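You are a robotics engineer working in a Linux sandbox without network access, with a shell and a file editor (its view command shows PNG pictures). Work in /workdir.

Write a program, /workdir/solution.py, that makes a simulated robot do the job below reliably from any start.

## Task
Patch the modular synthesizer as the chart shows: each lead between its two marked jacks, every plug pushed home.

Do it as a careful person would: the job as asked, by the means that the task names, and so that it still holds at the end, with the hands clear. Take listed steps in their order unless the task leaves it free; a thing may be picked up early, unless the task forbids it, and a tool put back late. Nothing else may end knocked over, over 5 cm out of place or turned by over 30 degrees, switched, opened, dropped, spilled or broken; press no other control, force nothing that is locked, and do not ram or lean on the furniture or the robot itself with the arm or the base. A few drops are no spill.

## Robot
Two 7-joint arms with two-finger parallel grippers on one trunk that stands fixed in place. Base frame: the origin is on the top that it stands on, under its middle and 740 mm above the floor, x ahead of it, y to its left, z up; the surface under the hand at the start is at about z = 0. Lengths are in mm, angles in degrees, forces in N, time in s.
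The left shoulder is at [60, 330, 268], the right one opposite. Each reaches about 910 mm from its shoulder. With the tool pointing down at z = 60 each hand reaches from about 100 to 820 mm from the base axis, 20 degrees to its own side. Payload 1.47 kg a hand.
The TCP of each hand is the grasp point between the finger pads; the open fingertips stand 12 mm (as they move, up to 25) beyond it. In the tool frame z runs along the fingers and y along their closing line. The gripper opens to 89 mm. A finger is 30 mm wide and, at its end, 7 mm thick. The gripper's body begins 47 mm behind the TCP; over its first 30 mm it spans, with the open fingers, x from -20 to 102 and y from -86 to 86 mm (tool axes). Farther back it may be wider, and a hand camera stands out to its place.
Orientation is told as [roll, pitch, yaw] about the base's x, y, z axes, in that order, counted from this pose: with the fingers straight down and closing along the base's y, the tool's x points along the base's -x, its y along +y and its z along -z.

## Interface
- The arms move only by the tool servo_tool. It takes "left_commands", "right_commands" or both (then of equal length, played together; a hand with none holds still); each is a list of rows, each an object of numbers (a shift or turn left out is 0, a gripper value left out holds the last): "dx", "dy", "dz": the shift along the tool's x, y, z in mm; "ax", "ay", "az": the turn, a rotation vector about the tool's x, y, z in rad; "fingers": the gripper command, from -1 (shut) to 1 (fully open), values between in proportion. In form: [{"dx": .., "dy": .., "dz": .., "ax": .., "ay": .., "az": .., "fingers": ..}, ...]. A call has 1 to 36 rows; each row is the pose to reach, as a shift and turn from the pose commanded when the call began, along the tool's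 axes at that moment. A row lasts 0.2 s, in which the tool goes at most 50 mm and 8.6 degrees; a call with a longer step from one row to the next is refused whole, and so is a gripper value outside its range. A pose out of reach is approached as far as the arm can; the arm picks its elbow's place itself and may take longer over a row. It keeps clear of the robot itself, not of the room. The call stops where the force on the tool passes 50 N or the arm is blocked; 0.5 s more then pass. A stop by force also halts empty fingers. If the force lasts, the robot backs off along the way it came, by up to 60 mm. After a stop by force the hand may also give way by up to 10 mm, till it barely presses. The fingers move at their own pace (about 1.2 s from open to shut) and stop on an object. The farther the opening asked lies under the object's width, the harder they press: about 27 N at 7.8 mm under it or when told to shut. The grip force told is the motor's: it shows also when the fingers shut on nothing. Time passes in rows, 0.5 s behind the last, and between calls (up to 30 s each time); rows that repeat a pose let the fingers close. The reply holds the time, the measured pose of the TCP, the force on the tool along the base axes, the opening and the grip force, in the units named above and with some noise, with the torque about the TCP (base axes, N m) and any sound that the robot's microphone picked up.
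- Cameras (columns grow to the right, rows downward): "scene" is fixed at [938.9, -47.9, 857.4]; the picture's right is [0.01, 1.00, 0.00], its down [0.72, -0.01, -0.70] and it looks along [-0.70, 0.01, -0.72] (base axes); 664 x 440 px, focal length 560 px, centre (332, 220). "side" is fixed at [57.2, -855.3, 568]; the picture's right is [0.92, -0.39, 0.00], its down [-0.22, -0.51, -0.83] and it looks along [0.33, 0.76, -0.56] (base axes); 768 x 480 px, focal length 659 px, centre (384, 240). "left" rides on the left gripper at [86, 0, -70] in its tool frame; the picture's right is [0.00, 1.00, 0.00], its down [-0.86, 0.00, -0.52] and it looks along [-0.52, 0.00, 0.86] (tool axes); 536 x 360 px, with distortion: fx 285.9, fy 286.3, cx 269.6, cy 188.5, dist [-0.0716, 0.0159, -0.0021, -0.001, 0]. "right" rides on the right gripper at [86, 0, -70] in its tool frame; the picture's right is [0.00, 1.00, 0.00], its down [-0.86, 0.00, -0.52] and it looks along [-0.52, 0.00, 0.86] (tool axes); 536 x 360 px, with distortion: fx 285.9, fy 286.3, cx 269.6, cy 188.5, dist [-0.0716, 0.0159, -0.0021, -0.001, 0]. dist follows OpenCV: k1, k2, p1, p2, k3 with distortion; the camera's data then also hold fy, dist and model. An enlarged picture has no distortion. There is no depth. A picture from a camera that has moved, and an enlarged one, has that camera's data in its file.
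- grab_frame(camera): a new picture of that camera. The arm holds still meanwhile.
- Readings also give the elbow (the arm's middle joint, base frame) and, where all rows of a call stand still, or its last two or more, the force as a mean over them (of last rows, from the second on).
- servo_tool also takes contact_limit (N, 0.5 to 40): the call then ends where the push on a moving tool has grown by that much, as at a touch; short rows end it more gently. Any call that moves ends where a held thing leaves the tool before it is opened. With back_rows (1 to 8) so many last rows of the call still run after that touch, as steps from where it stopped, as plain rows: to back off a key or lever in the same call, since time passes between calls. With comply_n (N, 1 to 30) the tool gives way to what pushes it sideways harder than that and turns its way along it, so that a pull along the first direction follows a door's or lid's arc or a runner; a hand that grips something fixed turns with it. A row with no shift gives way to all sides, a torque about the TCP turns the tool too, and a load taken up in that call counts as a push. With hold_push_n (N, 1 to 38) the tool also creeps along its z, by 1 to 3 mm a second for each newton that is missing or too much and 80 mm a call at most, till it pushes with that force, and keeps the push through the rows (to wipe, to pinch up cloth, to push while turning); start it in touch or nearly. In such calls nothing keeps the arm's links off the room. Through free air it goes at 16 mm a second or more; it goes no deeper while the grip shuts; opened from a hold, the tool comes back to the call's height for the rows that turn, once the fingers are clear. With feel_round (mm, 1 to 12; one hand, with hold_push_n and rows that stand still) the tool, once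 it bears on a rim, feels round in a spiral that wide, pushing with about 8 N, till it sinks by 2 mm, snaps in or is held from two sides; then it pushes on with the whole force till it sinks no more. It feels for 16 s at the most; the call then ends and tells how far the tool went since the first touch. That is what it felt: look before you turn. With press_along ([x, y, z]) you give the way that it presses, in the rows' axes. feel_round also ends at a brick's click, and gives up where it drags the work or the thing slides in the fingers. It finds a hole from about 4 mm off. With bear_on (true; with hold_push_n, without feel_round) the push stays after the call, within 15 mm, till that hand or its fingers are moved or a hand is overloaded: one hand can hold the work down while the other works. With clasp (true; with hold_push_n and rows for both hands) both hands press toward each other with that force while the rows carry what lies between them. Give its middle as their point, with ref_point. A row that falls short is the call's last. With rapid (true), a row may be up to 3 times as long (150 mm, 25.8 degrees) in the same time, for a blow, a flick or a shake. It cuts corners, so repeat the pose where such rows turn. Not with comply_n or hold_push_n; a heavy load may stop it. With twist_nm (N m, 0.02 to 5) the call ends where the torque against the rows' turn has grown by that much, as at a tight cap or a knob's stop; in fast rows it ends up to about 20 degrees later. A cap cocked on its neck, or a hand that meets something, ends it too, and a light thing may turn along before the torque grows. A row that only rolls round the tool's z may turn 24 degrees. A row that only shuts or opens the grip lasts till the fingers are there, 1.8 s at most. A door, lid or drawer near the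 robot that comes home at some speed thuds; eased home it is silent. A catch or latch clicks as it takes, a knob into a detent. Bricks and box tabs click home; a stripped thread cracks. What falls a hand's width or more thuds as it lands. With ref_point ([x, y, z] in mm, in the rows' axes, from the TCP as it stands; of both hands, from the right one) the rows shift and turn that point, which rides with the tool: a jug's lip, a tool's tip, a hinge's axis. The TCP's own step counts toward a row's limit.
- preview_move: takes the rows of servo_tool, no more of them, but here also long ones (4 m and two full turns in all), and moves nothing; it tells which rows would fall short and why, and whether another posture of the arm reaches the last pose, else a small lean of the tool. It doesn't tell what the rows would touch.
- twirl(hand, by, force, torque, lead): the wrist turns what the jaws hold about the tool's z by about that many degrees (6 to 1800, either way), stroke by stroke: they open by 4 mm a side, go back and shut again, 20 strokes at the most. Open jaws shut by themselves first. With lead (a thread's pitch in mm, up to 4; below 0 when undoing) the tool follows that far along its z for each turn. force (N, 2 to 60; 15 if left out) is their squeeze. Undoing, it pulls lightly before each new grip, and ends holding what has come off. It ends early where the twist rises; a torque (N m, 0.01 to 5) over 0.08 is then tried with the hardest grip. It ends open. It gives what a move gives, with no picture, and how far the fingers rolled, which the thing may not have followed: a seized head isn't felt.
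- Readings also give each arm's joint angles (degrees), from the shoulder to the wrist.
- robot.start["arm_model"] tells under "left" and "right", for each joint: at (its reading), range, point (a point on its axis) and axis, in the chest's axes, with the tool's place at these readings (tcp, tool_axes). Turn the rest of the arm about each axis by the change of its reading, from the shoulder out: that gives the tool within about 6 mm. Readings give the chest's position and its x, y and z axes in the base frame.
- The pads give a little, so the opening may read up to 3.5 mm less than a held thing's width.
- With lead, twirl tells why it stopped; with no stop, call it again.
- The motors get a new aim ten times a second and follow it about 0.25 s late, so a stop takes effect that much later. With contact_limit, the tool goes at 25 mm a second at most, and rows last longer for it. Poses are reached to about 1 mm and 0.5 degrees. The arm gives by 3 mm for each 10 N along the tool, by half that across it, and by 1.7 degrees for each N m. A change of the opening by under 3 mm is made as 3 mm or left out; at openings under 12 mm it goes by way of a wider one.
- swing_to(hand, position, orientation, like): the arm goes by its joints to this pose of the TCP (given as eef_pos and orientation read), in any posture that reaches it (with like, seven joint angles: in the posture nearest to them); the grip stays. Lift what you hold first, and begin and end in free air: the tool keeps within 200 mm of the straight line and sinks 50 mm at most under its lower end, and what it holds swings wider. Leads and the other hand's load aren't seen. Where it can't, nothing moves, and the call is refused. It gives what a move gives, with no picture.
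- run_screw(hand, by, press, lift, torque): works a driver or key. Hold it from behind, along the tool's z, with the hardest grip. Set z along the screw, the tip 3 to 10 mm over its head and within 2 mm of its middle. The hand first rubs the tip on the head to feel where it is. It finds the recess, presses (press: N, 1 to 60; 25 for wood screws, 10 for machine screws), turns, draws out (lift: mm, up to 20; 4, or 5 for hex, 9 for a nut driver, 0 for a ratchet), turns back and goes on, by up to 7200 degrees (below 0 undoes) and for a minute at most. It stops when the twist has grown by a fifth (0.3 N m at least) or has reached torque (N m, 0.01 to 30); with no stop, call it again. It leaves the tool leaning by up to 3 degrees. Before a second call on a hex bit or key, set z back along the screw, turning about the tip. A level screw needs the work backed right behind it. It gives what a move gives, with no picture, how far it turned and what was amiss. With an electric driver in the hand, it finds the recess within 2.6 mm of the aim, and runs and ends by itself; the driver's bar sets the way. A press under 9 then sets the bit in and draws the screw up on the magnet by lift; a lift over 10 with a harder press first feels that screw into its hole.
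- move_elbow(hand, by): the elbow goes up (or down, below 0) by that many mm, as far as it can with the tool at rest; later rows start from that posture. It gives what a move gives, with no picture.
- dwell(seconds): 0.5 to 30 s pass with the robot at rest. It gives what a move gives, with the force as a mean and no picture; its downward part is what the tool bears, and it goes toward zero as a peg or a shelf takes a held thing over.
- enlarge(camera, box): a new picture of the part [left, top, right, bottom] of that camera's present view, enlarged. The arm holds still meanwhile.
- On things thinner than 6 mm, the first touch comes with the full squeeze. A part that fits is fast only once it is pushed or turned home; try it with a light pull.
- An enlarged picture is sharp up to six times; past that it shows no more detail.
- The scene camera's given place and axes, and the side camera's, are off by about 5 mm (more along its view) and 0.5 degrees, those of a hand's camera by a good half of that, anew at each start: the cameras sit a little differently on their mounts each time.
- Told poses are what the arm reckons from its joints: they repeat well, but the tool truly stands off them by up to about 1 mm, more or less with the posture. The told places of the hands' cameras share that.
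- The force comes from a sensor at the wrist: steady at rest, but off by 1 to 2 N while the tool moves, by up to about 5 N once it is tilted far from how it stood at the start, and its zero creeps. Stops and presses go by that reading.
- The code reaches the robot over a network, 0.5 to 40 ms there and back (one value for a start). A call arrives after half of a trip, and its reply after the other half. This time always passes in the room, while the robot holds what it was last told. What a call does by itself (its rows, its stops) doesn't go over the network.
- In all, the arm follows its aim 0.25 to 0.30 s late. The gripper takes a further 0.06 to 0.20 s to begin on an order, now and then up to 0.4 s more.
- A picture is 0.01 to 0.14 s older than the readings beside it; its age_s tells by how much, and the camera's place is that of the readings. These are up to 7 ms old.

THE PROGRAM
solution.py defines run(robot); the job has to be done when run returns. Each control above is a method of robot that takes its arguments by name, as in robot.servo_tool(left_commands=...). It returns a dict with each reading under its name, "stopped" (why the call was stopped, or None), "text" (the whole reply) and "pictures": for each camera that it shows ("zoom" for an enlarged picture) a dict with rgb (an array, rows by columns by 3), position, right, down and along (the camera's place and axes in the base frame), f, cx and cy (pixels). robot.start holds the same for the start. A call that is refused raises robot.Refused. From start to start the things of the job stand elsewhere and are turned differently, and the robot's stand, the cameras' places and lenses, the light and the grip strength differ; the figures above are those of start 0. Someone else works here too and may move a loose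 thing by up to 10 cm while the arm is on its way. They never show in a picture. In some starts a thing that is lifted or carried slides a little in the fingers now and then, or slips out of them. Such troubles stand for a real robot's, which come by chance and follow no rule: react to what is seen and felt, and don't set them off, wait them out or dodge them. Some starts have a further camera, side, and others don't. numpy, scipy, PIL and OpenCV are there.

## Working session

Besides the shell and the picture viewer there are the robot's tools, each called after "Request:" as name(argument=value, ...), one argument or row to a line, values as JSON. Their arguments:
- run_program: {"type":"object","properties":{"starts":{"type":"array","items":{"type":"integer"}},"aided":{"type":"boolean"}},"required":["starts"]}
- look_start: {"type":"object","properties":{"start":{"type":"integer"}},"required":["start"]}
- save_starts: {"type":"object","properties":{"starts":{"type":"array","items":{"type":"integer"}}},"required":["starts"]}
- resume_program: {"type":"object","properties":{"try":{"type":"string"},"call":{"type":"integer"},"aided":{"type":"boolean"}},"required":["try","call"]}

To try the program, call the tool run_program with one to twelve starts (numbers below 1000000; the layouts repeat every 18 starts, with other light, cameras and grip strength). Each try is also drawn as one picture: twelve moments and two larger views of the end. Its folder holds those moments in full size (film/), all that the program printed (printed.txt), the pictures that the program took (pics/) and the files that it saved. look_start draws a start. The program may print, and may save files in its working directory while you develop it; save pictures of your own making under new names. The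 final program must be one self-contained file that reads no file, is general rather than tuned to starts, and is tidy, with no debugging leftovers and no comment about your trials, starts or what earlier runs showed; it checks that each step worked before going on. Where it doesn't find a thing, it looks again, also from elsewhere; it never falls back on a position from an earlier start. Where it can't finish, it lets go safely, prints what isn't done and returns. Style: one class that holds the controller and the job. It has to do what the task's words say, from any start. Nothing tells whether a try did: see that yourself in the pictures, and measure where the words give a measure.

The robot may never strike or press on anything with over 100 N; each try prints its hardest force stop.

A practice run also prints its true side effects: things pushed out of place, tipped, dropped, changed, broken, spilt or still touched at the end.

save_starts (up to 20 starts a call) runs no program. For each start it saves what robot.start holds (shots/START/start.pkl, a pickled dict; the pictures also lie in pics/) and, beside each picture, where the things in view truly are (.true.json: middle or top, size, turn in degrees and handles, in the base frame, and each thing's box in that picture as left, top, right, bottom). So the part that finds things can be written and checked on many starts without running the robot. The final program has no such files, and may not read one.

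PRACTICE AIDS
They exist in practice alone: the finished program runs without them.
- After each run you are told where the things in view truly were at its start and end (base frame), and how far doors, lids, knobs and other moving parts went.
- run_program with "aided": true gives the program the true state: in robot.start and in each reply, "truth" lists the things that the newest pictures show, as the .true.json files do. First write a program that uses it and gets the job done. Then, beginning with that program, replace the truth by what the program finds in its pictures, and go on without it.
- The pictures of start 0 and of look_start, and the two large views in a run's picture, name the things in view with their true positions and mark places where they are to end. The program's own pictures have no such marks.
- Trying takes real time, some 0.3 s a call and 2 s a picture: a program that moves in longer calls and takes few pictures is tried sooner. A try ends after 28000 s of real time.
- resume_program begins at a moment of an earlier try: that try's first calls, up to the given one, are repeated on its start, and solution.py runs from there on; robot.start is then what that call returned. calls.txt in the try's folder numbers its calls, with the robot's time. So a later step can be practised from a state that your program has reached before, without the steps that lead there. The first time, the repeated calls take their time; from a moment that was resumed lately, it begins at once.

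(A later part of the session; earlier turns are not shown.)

```bash
cd /workdir && ls && md5sum solution.py final_028.py && wc -l src/* && cat mkres.py && cat body4.py && cat b.sh final.sh
```

```text
a1.py
a10.py
a11.py
a2.py
a3.py
a4.py
a5.py
a6.py
a7.py
a8.py
a9.py
b.sh
base.py
body1.py
body2.py
body3.py
body4.py
c1.py
dev_tail.py
e1.py
e2.py
e3.py
e4.py
e5.py
e6.py
e7.py
e8.py
ed.py
exp.py
exp_full.py
exp_job.py
f1.py
f2.py
f3.py
f4.py
f5.py
final.sh
final_028.py
g1.py
g2.py
h1.py
h10.py
h2.py
h3.py
h4.py
h5.py
h6.py
h7.py
h8.py
h9.py
hk.py
k1.py
kin.py
m1.py
mkres.py
mont.py
off.py
p1.py
p2.py
p3.py
p4.py
peaks.py
pics
q1.py
q2.py
q3.py
q4.py
q5.py
r1.py
r2.py
r3.py
runs
s1.py
s2.py
shots
sides.py
solution.py
src
src_v1
src_v2
src_v3
src_v4
src_v5
src_v6
start0
strips.pkl
t1.py
t2.py
v
68e9655e607ac9306e9343dd6f90a583  solution.py
68e9655e607ac9306e9343dd6f90a583  final_028.py
  200 src/00_head.py
  200 src/10_kin.py
  210 src/20_motion.py
  229 src/30_see.py
  269 src/40_plug.py
  239 src/50_plan.py
  319 src/60_act.py
    4 src/90_tail.py
 1670 total
"""python3 mkres.py body.py RUN:picture:time ... -> exp.py that resumes with the state logged at that picture"""
import sys,pickle,base64,glob,numpy as np
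from types import SimpleNamespace
S={}
for a in sys.argv[2:]:
    run,i,t=a.split(':'); D=pickle.load(open(f'runs/{run}/log.pkl','rb')); e=D['log'][int(i)]
    n=int(run.split('start')[1].split('_')[0]); st=pickle.load(open(f'shots/{n%18}/start.pkl','rb'))
    pics={h:{k:(v if k!='rgb' else None) for k,v in st['pictures'][h].items()} for h in('left','right')}
    S[float(t)]=dict(start={k:v for k,v in st.items() if k not in('pictures','truth')},pics=pics,hand=e['view']['hand'],held=e['held'],seated=e['seated'],arg=e['arg'],**{k:D[k] for k in('mount','panel','chart','patch','grey')})
b=base64.b64encode(pickle.dumps(S)).decode()
open('exp.py','w').write(f'''
import base64
STATES=pickle.loads(base64.b64decode("{b}"))
class Wrap:
    def __init__(s,robot,S):
        s.r=robot; s.start=dict(S['start']); s.start.update({{k:v for k,v in robot.start.items() if k!='pictures'}})
        s.start['pictures']={{h:dict(p,rgb=np.zeros((360,536,3),np.uint8)) for h,p in S['pics'].items()}}
        s.start['arm_model']=S['start']['arm_model']
    def __getattr__(s,k): return getattr(s.r,k)
def run(robot):
    t=robot.start['t']; S=STATES[min(STATES,key=lambda k:abs(k-t))]
    d=Dev(Wrap(robot,S))
    for k in('mount','panel','chart','patch','grey','seated'): setattr(d,k,S[k])
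    d.held[S['hand']]=S['held']
    try: body(d,S['hand'],S)
    finally: d.dump(); print('; '.join(d.events))
'''+open(sys.argv[1]).read())
def body(d,hand,S):
    d.held[hand]=None
    side=d.heading(228.0)
    def tell(name,r): print(name,r,I(d.pose(hand)[0]),I(np.degrees(d.joints(hand))),I(d.force(hand)),[l[:260] for l in d.state['text'].split('\n') if not l.startswith(('t:','left_','right_','chest'))])
    tell('start',None); d.snap()
    p,a=d.aim[hand]
    for name,w in (('side',25*side+22*UP),('up',40*UP),('up100',100*UP),('back',-40*a[:,2]),('y',np.array([0,-40,30.])),('x',np.array([20,0,50.]))):
        print(name,d.call('preview_move',**{hand+'_commands':[d.row(hand,p+w*k,a) for k in (0.5,1)]})['text'][:330].replace('\n',' | '))
    tell('side',d.shift(hand,25*side+22*UP,limit=5))
    tell('up',d.shift(hand,40*UP,limit=5)); d.snap()
    tell('up',d.shift(hand,40*UP,limit=5)); d.snap()
cd /workdir; cat src/[0-8]*.py dev_tail.py exp.py > solution.py; python -c "import runpy;print(runpy.run_path('solution.py')['run'])"
cd /workdir; python - <<'P'
import glob,re,ast
s=''.join(open(f).read() for f in sorted(glob.glob('src/[0-9]*.py')))
s=re.sub(r'\n+(    # -{20})',r'\n\n\1',s)
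open('solution.py','w').write(s)
t=ast.parse(s)
print('lines',s.count('\n'),'long',[(i+1,len(l)) for i,l in enumerate(s.split('\n')) if len(l)>120])
names=[n.id for n in ast.walk(t) if isinstance(n,ast.Name) and isinstance(n.ctx,ast.Load)]
attrs=[n.attr for n in ast.walk(t) if isinstance(n,ast.Attribute) and isinstance(n.ctx,ast.Load)]
top=[n.id for b in t.body if isinstance(b,ast.Assign) for n in ast.walk(b) if isinstance(n,ast.Name) and isinstance(n.ctx,ast.Store)]
top+=[a.asname or a.name for b in t.body if isinstance(b,(ast.Import,ast.ImportFrom)) for a in b.names]
print('unused',[n for n in top if n not in names])
cls=[b for b in t.body if isinstance(b,ast.ClassDef)]
ms=[m.name for m in cls[0].body if isinstance(m,ast.FunctionDef)]
print('classes',len(cls),'unused methods',[m for m in ms if m not in attrs],'dups',[m for m in ms if ms.count(m)>1])
st={n.attr for n in ast.walk(t) if isinstance(n,ast.Attribute) and isinstance(n.ctx,ast.Store)}
print('unused attrs',st-set(attrs),'shadow',st&set(ms))
used={n.attr for n in ast.walk(t) if isinstance(n,ast.Attribute) and isinstance(n.value,ast.Name) and n.value.id=='self'}
print('undefined',used-st-set(ms))
for m in cls[0].body:
    if isinstance(m,ast.FunctionDef):
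        ld={n.id for n in ast.walk(m) if isinstance(n,ast.Name) and isinstance(n.ctx,ast.Load)}
        so={n.id for n in ast.walk(m) if isinstance(n,ast.Name) and isinstance(n.ctx,ast.Store)}|{a.arg for a in m.args.args}
        if so-ld-{'_'}: print(m.name,so-ld-{'_'})
P
python -c "import runpy;print(runpy.run_path('solution.py')['run'])"
```

```bash
cd /workdir && cat src/00_head.py src/60_act.py
```

```text
"""Patch a modular synthesizer as its chart shows.

Both hand cameras are calibrated on the panel's jacks and the chart is read by colour.  Each plug
is then found in 3D, taken with a slanted hand, turned upright, measured in the fingers and pushed
home.  Lengths are in mm and forces in N; angles are in degrees unless they are joint angles.
"""
import itertools
from types import SimpleNamespace as Record

import cv2
import numpy as np
from scipy.ndimage import distance_transform_edt, gaussian_filter1d, label, map_coordinates, maximum_filter
from scipy.optimize import least_squares
from scipy.spatial import cKDTree
from scipy.spatial.transform import Rotation

HANDS = ("left", "right")
SIDE = {"left": 1, "right": -1}
COLOURS = ("red", "blue", "yellow", "green")
UP = np.array([0.0, 0.0, 1.0])
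TOOL_DOWN = np.diag([-1.0, 1.0, -1.0])

# The hand camera in the tool frame: its place, and its right, down and viewing axes as rows.
LENS = np.array([86.0, 0.0, -70.0])
LENS_AXES = np.array([[0.0, 1.0, 0.0], [-0.8557, 0.0, -0.5175], [-0.5175, 0.0, 0.8557]])

# The synthesizer, from the middle of its panel: x toward the knobs, y toward the LFO.
JACKS = {
    "LFO SINE": (-13, 168), "OSC RAMP": (-13, 104), "FILTER CUTOFF": (-13, 20),
    "ENV OUT": (-13, -64), "AMP LEVEL": (-13, -148), "LFO SQUARE": (-58, 168),
    "OSC PULSE": (-58, 104), "FILTER IN": (-58, 46), "FILTER OUT": (-58, -6),
    "ENV GATE": (-58, -64), "AMP IN": (-58, -122), "AMP OUT": (-58, -174),
}
LAYOUT = np.array([[x, y, 0.0] for x, y in JACKS.values()])
KNOBS = np.array([[62.0, y, 0.0] for y in (168, 104, 20, -64, -148)])
CASE = np.array([93.0, 217.5])
PANEL_HEIGHT = 52.0
WASHER = 10.25
NUT = 1.5

# The chart, from the middle of its lower edge: across (to the left) and up its leaning face.
CHART_LEAN = 29.0
CHART_SIZE = np.array([425.0, 305.0])
CHART_MARKS = np.c_[0.98 * LAYOUT[:, 1], 206.0 + LAYOUT[:, 0]]
CHART_KEYS = np.array([[177.0, height] for height in (91, 68, 45, 22)])

# A plug, by distance from its tip: its collar, its coloured barrel and that one's middle, its end.
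COLLAR, BARREL, MIDDLE, TAIL = 30.0, 38.0, 53.0, 80.0
RADIUS = 7.7

# A cord's length, and how much of it stands out straight when it is held.
CORD, STIFF = 390.0, 60.0

# The depth at which a jack's spring resists most.
SPRING = 20.0

# Heights of a plug above home: plainly home below the first, not home from the second, and within the third
# too slight to be mistaken for a cord in the line of sight.
FLUSH, PROUD, SLIGHT = 0.6, 0.9, 4.0

# Spots (distance from the tip, radius there, offset across) that show the plug's colour, and that do not.
PLUG_INSIDE = [(s, RADIUS, y) for s in (41, 47, 53, 59, 65) for y in (-5, 0, 5)] + [(71, 6, 0), (77, 4, 0), (84, 2, 0)]
PLUG_OUTSIDE = ([(s, 0, y) for s in (42, 53, 64) for y in (-10.5, 10.5)] + [(78, 0, -8), (78, 0, 8)]
                + [(34, RADIUS, y) for y in (-4, 0, 4)] + [(24, 3, 0), (16, 3, 0)])

# The plug's edges.  Pieces of its outline: distance and radius at both ends, number of spots.
# Hoops round it: distance, radius, number of spots, and whether it is lighter toward the tip.
PLUG_OUTLINE = ((0.4, 1.85, 1.9, 2.95, 2), (3, 3.15, 6, 3.15, 2), (10, 3.15, 27, 3.15, 4), (32, 7.8, 37, 7.8, 3),
                (39, 7.95, 66, 7.95, 6), (68.6, 7.47, 73.4, 4.8, 7), (74.6, 4.4, 79.4, 3.65, 3))
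PLUG_HOOPS = ((7.1, 3.2, 7, 1), (8.7, 3.2, 7, -1), (BARREL, 7.95, 15, 0))
PLUG_EDGES = np.array(
    [(s, radius, (r1 - r0) / (s1 - s0), side, 0, 0) for s0, r0, s1, r1, count in PLUG_OUTLINE
     for s, radius in np.linspace((s0, r0), (s1, r1), count) for side in (-1, 1)]
    + [(s, radius, 0, 0, angle, sign) for s, radius, count, sign in PLUG_HOOPS
       for angle in np.linspace(-1.1, 1.1, count)])

# Camera stations of the left hand, from the panel's middle: lens, target and spin about the vertical.
PANEL_STATIONS = (
    ((-70, -20, 320), (280, 0, 130), 15), ((-150, -30, 260), (10, 0, 0), 25),
    ((-130, -110, 250), (-20, 30, 0), 50), ((-60, -60, 270), (-35, 60, 0), 90),
    ((0, 70, 310), (-40, 110, 0), 120), ((20, -50, 280), (-50, -20, 0), 150),
    ((-60, 80, 380), (280, 30, 130), 30), ((-110, 60, 300), (-10, 70, 0), 60),
    ((-40, -100, 380), (280, -30, 130), 10), ((-60, -120, 320), (-20, -60, 0), 70),
)
TABLE_STATIONS = (
    ((-85, 60, 440), (-80, 100, 0), 40), ((40, 50, 440), (-35, 140, 0), 140),
    ((20, 140, 440), (-50, 330, 0), 145), ((40, 200, 440), (50, 410, 0), 95),
    ((-60, 360, 440), (40, 450, 0), 115), ((-90, 230, 440), (0, 150, 0), 100),
)
OTHER_STATIONS = (
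    ((-120, 0, 400), (-180, 0, 0), 70), ((0, -40, 480), (-140, 60, 0), 150),
    ((90, 100, 480), (110, 100, 0), 90), ((120, 330, 460), (120, 330, 0), 130),
    ((0, 470, 460), (-60, 520, 0), 150), ((-110, 150, 480), (-150, 230, 0), 120),
)
CHECK_STATIONS = (
    ((60, 380, 300), (-25, 90, 0), -105), ((-90, 360, 320), (-25, 90, 0), -75),
    ((-220, 0, 300), (-25, 90, 0), 25), ((-30, -160, 340), (-25, 90, 0), 90),
)

# The slants of the fingers to a plug with which it can be put into a jack, and those with which it can
# only be laid elsewhere; below 0 the camera is on the cord's side.  A grip on the shaft also has its offset
# from the barrel's middle.
SLANTS = (36, 45, 54, 62)
STEEP_SLANTS = (75, 90, 110, -65, -90, -110)
CORD_SLANTS = (50, 70, 90, 110, 130, -50, -70, -90, -110)
SHAFT_GRIPS = ((50, -43), (70, -43), (90, -43), (110, -41), (130, -33))

# The fingers' opening for a barrel and for a shaft, and the heights at which a plug waits and skims.
OPENING, NARROW = 26.0, 14.0
HOVER, SKIM = 45.0, 6.0

# To either side: how far out a plug may be laid, and from where on the arms keep above the rest of the bench.
TABLE_REACH, BENCH = 500.0, 700.0

# The most grips for one push, ways into a jack for one hold, and rounds of both hands.
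GRIPS, ATTEMPTS, ROUNDS = 3, 4, 8

# How a plug may come to a jack: it goes down at a distance and bearing (from the hand's side), skims
# over the panel to some way beyond the jack, and comes back.
ENTRIES = np.array([(0, 0, 0)] + list(itertools.product((45, 85, 125), (0, 45, -45, 90, -90, 180), (0, 30))), float)

# Posture: preferred joint angles, their weights, and the margin kept from the joints' ends.
EASY = np.radians([40.0, 0.0, 0.0, 120.0, 0.0, 80.0, 0.0])
EASY_WEIGHT = np.array([0.3, 0.7, 1.0, 0.5, 0.5, 0.5, 0.0])
JOINT_MARGIN = np.radians([20.0, 20.0, 20.0, 16.0, 20.0, 20.0, 18.0])


class Patcher:
    """The robot's controller and the patching job."""

    def __init__(self, robot):
        self.robot = robot
        self.state = robot.start
        self.random = np.random.default_rng(0)
        self.arm = {hand: self.arm_model(hand) for hand in HANDS}
        self.aim = {hand: self.pose(hand) for hand in HANDS}
        self.mount = {hand: np.zeros(6) for hand in HANDS}
        self.grey = {hand: np.median(self.chroma(robot.start["pictures"][hand]["rgb"]), (1, 2), keepdims=True)
                     for hand in HANDS}
        self.calibrated = set()
        self.panel = {}
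        self.chart = None
        self.patch = {}
        self.seated = {}
        self.proud = {}
        self.pushed_again = set()
        self.loose = []
        self.tried = []
        self.relaid = []
        self.entered = {jack: [] for jack in JACKS}
        self.cords = {}
        self.held = {hand: None for hand in HANDS}
        self.snapped = False
        self.stops = 0
        self.wriggles = 0

    # ---------------------------------------------------------------- geometry

    @staticmethod
    def unit(vector):
        return vector / (np.linalg.norm(vector, axis=-1, keepdims=True) + 1e-12)

    @staticmethod
    def turn(axis, degrees):
        return Rotation.from_euler(axis, degrees, degrees=True).as_matrix()

    @staticmethod
    def heading(degrees):
        angle = np.radians(degrees)
        return np.stack([np.cos(angle), np.sin(angle), np.zeros_like(angle)], -1)

    @staticmethod
    def angle(first, second):
        return np.degrees(np.arccos(np.clip(np.sum(first * second, -1), -1, 1)))

    @staticmethod
    def rod_distance(points, starts, ends):
        """Distances of points (n, 3) to line segments (k, 3), as an array (n, k)."""
        spans = ends - starts
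        length = np.sum(spans * spans, 1) + 1e-9
        along = points @ spans.T - np.sum(starts * spans, 1)
        part = np.clip(along / length, 0, 1)
        square = np.sum(points * points, 1)[:, None] - 2 * points @ starts.T + np.sum(starts * starts, 1)
        return np.sqrt(np.maximum(square - part * (2 * along - part * length), 0))

    def on_panel(self, local, hand=None):
        """Panel points in the base frame, as one arm reckons it or as both do on average."""
        panel = self.panel[hand] if hand else np.mean(list(self.panel.values()), 0)
        return panel[:3] + np.asarray(local, float) @ self.turn("z", panel[3]).T

    def to_panel(self, points):
        panel = np.mean(list(self.panel.values()), 0)
        return (points - panel[:3]) @ self.turn("z", panel[3])

    def mouth(self, jack, hand=None):
        return self.on_panel([*JACKS[jack], NUT], hand)

    def floor(self, hand):
        return self.panel[hand][2] - PANEL_HEIGHT if hand in self.panel else 0.0


    # ---------------------------------------------------------------- taking and plugging

    def blind(self, grasp):
        """A cord is taken where it was mapped, and a plug that stands in a jack where that jack is."""
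        return grasp.held.behind > 0 or self.standing(grasp.plug) in self.proud

    def approach(self, hand, grasp):
        """Hover over a plug and look at it closely, planning anew if it lies otherwise.  Gives the grasp or None."""
        for _ in range(3):
            plug = grasp.plug
            if not self.travel(hand, grasp.joints, grasp.pose, plug):
                break
            if self.blind(grasp):
                return grasp
            seen = self.inspect(hand, plug, 8)
            if not seen:
                break
            agrees = np.linalg.norm(seen.tip - plug.tip) < 7 and self.angle(seen.axis, plug.axis) < 7
            plug.tip, plug.axis, plug.score = seen.tip, seen.axis, 1.0
            if agrees:
                return grasp
            grasp = self.plan(hand)
            if grasp is None:
                return None
        self.tried.append((grasp.plug.tip, grasp.pose[0]))
        return None

    def lower(self, hand, grasp):
        """Lower the fingers round a plug, by sight if it shows between them.  True if they got there."""
        plug, blind, narrow = grasp.plug, self.blind(grasp), grasp.opening < OPENING
        for height, step in ((20, 5), (0, 3), (0, 2)):
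            tip = plug.tip - 2.5 * narrow * grasp.side
            place, axes = grasp.goal if blind else self.tool_pose(grasp.held, tip, plug.axis, grasp.side)
            if np.linalg.norm(place - self.pose(hand)[0]) < 1.5:
                break
            if not self.follow(hand, [(place + height * grasp.side, axes)], limit=4, step=step):
                if np.linalg.norm(place - self.pose(hand)[0]) > (6 if blind or narrow else 4.5):
                    return False
                self.shift(hand, 0.5 * grasp.side)
                break
            plug = plug if blind or narrow else self.inspect(hand, plug, 4)
            if plug is None:
                return False
        return True

    def take(self, hand, grasp):
        """Take hold of a plug or its cord.  True if the fingers are shut on it."""
        self.tried.append((grasp.plug.tip, grasp.pose[0]))
        self.grip(hand, grasp.opening)
        if self.lower(hand, grasp):
            self.grip(hand, 0)
            self.held[hand] = grasp.held
            if self.holding(hand) and self.width(hand) < (9.5 if grasp.held.behind > 0 else 2 * RADIUS + 2.5):
                self.loose = [other for other in self.loose if other is not grasp.plug]
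                self.cords[grasp.plug.colour] = np.zeros((0, 3))
                return True
            self.grip(hand, grasp.opening)
        self.shift(hand, 60 * grasp.side, limit=8)
        self.release(hand)
        return False

    def holding(self, hand):
        """Whether the opening shows that the plug or cord is still between the fingers."""
        return (1 if self.held[hand].behind else 2 * RADIUS - 2.5) < self.width(hand) < OPENING - 3

    def release(self, hand):
        self.grip(hand, OPENING)
        self.held[hand] = None

    def let_go(self, hand):
        """Lower what the hand holds until it touches, open the fingers and draw back."""
        if 1 < self.width(hand) < OPENING - 3:
            self.shift(hand, -min(self.pose(hand)[0][2], 150) * UP, limit=4, step=3)
            self.shift(hand, UP)
        self.release(hand)
        self.shift(hand, 60 * UP, limit=8)

    def measure(self, hand):
        """See how the plug sits in the fingers.  False if they have lost it."""
        held, (place, axes) = self.held[hand], self.pose(hand)
        guess = Record(colour=held.colour, tip=place + axes @ held.tip, axis=axes @ held.axis)
        if self.holding(hand) and not held.behind:
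            if seen := self.inspect(hand, guess, 3) or self.inspect(hand, guess, 12):
                held.tip, held.axis = (seen.tip - place) @ axes, seen.axis @ axes
        return self.holding(hand)

    def carry(self, hand, find_ways):
        """Carry the held plug by the best of the ways found for it, anew if it shifts.  Gives that way or None."""
        held, failed = self.held[hand], []
        for _ in range(4):
            tip, axis, start = held.tip, held.axis, self.joints(hand)
            ranked = [way for _, way in self.rank(hand, start, held, find_ways())
                      if all(np.abs(way.joints - joints).max() > 0.3 for joints in failed)]
            for way in itertools.islice(self.feasible(hand, ranked), 3):
                arrived = self.travel(hand, way.joints, way.pose)
                failed += [] if arrived else [way.joints]
                if arrived or np.abs(self.joints(hand) - start).max() > 0.02:
                    break
            else:
                return None
            if not self.measure(hand):
                return None
            if arrived and np.linalg.norm(held.tip - tip) < 5 and self.angle(held.axis, axis) < 4:
                return way
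        return None

    def lay_down(self, hand):
        """Put the held plug down beside the case, or else as far toward there as it comes."""
        held = self.held[hand]
        self.relaid.append(held.colour)
        if self.holding(hand) and not self.carry(hand, lambda: self.layings(hand, held)) and self.holding(hand):
            place = self.pose(hand)[0]
            self.shift(hand, np.clip(190 - place[2], 0, 100) * UP, limit=4)
            way = (self.on_panel([-30, SIDE[hand] * 330, 0]) - place) * [1, 1, 0]
            self.shift(hand, way * min(1, 200 / np.linalg.norm(way)), limit=4)
        self.let_go(hand)

    def depth(self, hand, jack):
        """How deep the held plug's tip stands under the mouth of a jack."""
        place, axes = self.pose(hand)
        return self.mouth(jack, hand)[2] - (place + axes @ self.held[hand].tip)[2]

    def enter(self, hand, jack, way):
        """Skim to the jack and find its hole with the plug's tip.  True if the tip is well inside."""
        mouth, side = self.mouth(jack, hand), way.side
        self.entered[jack].append(way)
        path = [self.tool_pose(self.held[hand], mouth + spot + SKIM * UP, -UP, side) for spot in way.path]
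        if way.path.any() and not (self.follow(hand, path, limit=6) and self.measure(hand)):
            return False
        for out, over in ((0, 0), (2, 0), (-2, 0), (0, 2), (0, -2), (3, 2), (-3, -2), (3, -2), (-3, 2)):
            spot = mouth + out * side + over * np.cross(UP, side) + SKIM * UP
            if not self.follow(hand, [self.tool_pose(self.held[hand], spot, -UP, side)], limit=6):
                return False
            self.shift(hand, -(SKIM + 9) * UP, limit=5, step=1.2)
            if self.depth(hand, jack) > 4.5:
                return True
            self.shift(hand, 8 * UP)
            if not self.measure(hand):
                return False
        return False

    def slide(self, hand, jack, zero, goal, force):
        """Slide the plug in its jack toward a depth, in steps that give way sideways, up to a snap or a force.

        True if it is blocked: past the jack's spring the load has grown again, though it is not home.
        """
        self.snapped, least, way = False, np.inf, np.sign(goal - self.depth(hand, jack))
        for _ in range(24):
            load, depth = self.force(hand) - zero, self.depth(hand, jack)
            least = min(least, load[2]) if depth > SPRING + 1.5 else least
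            blocked = not self.snapped and depth > SPRING + 4.5 and load[2] > max(least + 5, 24)
            if blocked or self.snapped or way * load[2] > force or way * (goal - depth) < 0 or not self.holding(hand):
                break
            step = np.clip((force + 4 - way * load[2]) / 6, 1, 3.5)
            if not self.shift(hand, 0.12 * load * [1, 1, 0] - way * step * UP, step=4) and self.state["stopped"]:
                break
        return blocked

    def bottom(self, hand, zero):
        """Push a plug that is all but home until it bears on the end of its jack."""
        for _ in range(7):
            load = self.force(hand) - zero
            if load[2] > 25:
                break
            self.shift(hand, 0.12 * load * [1, 1, 0] - 1.5 * UP, step=4)

    def relax(self, hand, zero):
        """Give way until the tool bears no load."""
        self.shift(hand, 0.3 * (self.force(hand) - zero))

    def regrip(self, hand, jack, zero):
        """Take a new grip higher up on the barrel, down which the fingers have slid."""
        self.relax(hand, zero)
        self.grip(hand, 2 * RADIUS + 5)
        self.shift(hand, max(self.depth(hand, jack) - SPRING, 0) * UP, limit=8)
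        self.grip(hand, 0)

    def press(self, hand, jack, zero, latched=False):
        """Push the plug home, with new grips if the fingers slide.  True if it snaps in or is latched already."""
        for _ in range(0 if latched else GRIPS):
            blocked = self.slide(hand, jack, zero, COLLAR + 3, 32)
            latched = self.snapped
            if latched:
                break
            self.regrip(hand, jack, zero)
            if blocked:
                break
        if latched:
            self.bottom(hand, zero)
            self.relax(hand, zero)
        return latched

    def withdraw(self, hand, jack, zero):
        """Pull the plug out of its jack and lift it high, so that cords slip off.  False if it stays or is lost."""
        if self.depth(hand, jack) > 0:
            self.slide(hand, jack, zero, 0, 40)
            self.relax(hand, zero)
        if self.holding(hand):
            self.shift(hand, 130 * UP, limit=6)
        if self.depth(hand, jack) > -2:
            self.grip(hand, OPENING)
        return self.measure(hand)

    def back_out(self, hand, way, side):
        """Draw the open hand some way from a plug, turning it more upright where the arm has no room for that."""
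        place, axes = self.aim[hand]
        upright = Rotation.from_rotvec(np.radians(15) * np.cross(side, UP)).as_matrix() @ axes
        if not self.shift(hand, way, limit=5) and not self.state["stopped"]:
            self.follow(hand, [(place + way, upright)], limit=5)
        if self.state["stopped"]:
            self.shift(hand, -10 * self.unit(way), limit=5)

    def leave(self, hand, jack, side):
        """Let go of a plug that has snapped in, look at it and rise out of its lead's loop.  True if it is home."""
        held, rises = self.held[hand], []
        self.release(hand)
        self.cords[held.colour] = self.arch(self.mouth(jack) + 30 * UP, held.anchor)
        self.seated[jack] = held.colour
        self.back_out(hand, 25 * side + 22 * UP, side)
        for way in (45 * side + 20 * UP, 10 * side + 20 * UP):
            self.back_out(hand, way, side)
            rises.append(self.rise(hand, jack))
            if rises[-1] < FLUSH:
                break
        if held.tied:
            self.back_out(hand, (self.mouth(jack)[2] + CORD / 2 + TAIL - self.pose(hand)[0][2]) * UP, side)
        self.conclude(jack, rises)
        return jack in self.seated

    def insert(self, hand, jack):
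        """Put the held plug into a jack, by other ways while a cord gets under it.  Gives the way or None."""
        held = self.held[hand]
        for _ in range(ATTEMPTS):
            way = self.carry(hand, lambda: self.insertions(hand, held, jack, self.obstacles(hand)))
            if not way:
                break
            zero = self.force(hand)
            if self.enter(hand, jack, way) and self.press(hand, jack, zero):
                return way
            if not self.withdraw(hand, jack, zero):
                break
        return None

    def handle(self, hand, grasp):
        """Take a plug and put it into its jack, or lay it where that can be done.  True if that worked.

        A plug that stands a little proud is pushed once more; after that it is pulled out and put in anew.
        """
        standing, zero = self.standing(grasp.plug), self.force(hand)
        if not self.take(hand, grasp):
            return False
        latched = self.proud.pop(standing, np.inf) < 2 and standing not in self.pushed_again
        self.pushed_again |= {standing} if latched else set()
        if not standing:
            self.shift(hand, 60 * UP, limit=10)
        elif self.press(hand, standing, zero, latched):
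            return self.leave(hand, standing, self.unit(grasp.side * [1, 1, 0]))
        holding = self.withdraw(hand, standing, zero) if standing else self.measure(hand)
        if way := holding and grasp.jack and self.insert(hand, grasp.jack):
            return self.leave(hand, grasp.jack, way.side)
        self.lay_down(hand)
        return grasp.jack is None

    # ---------------------------------------------------------------- the job

    def work(self, hand, stations):
        """Let one hand plug in what it can."""
        failures = 0
        for _ in range(16):
            grasp = failures < 4 and self.missing() and self.survey(hand, stations) and self.plan(hand)
            if not grasp:
                break
            grasp = self.approach(hand, grasp)
            failures = 0 if grasp and self.handle(hand, grasp) else failures + 1

    def missing(self):
        return [jack for colour in self.patch for jack in self.open_jacks(colour)]

    def take_turns(self, stations):
        """Each hand works while the other waits, then both check.  True if all plugs are home and untouched since."""
        for hand in HANDS[::-1]:
            if hand not in self.calibrated:
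                if self.calibrate(hand):
                    self.calibrated.add(hand)
                self.park(hand)
        hands = [hand for hand in HANDS if hand in self.calibrated]
        for hand in hands:
            self.work(hand, stations)
            self.park(hand)
        stops = self.stops
        for hand in hands:
            self.check(hand)
            self.park(hand)
        return bool(self.patch) and not self.missing() and self.stops == stops

    def stand_back(self):
        """Put down whatever is held and raise both hands."""
        for hand in HANDS:
            if self.held[hand]:
                self.let_go(hand)
            self.park(hand)

    def job(self):
        """Patch in rounds, the later ones with further views of the table, and tell what is not done."""
        for hand in HANDS:
            self.grip(hand, OPENING)
        self.park("left")
        for count in range(ROUNDS):
            try:
                if self.take_turns(TABLE_STATIONS + (OTHER_STATIONS[count % 2::2] if count else ())):
                    break
            except self.robot.Refused as refusal:
                print("A call was refused:", refusal)
                self.stand_back()
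        if not self.patch:
            print("Not done: the synthesizer or its chart was not found.")
        elif self.missing():
            print("Not done: no plug is home in", ", ".join(self.missing()))
```

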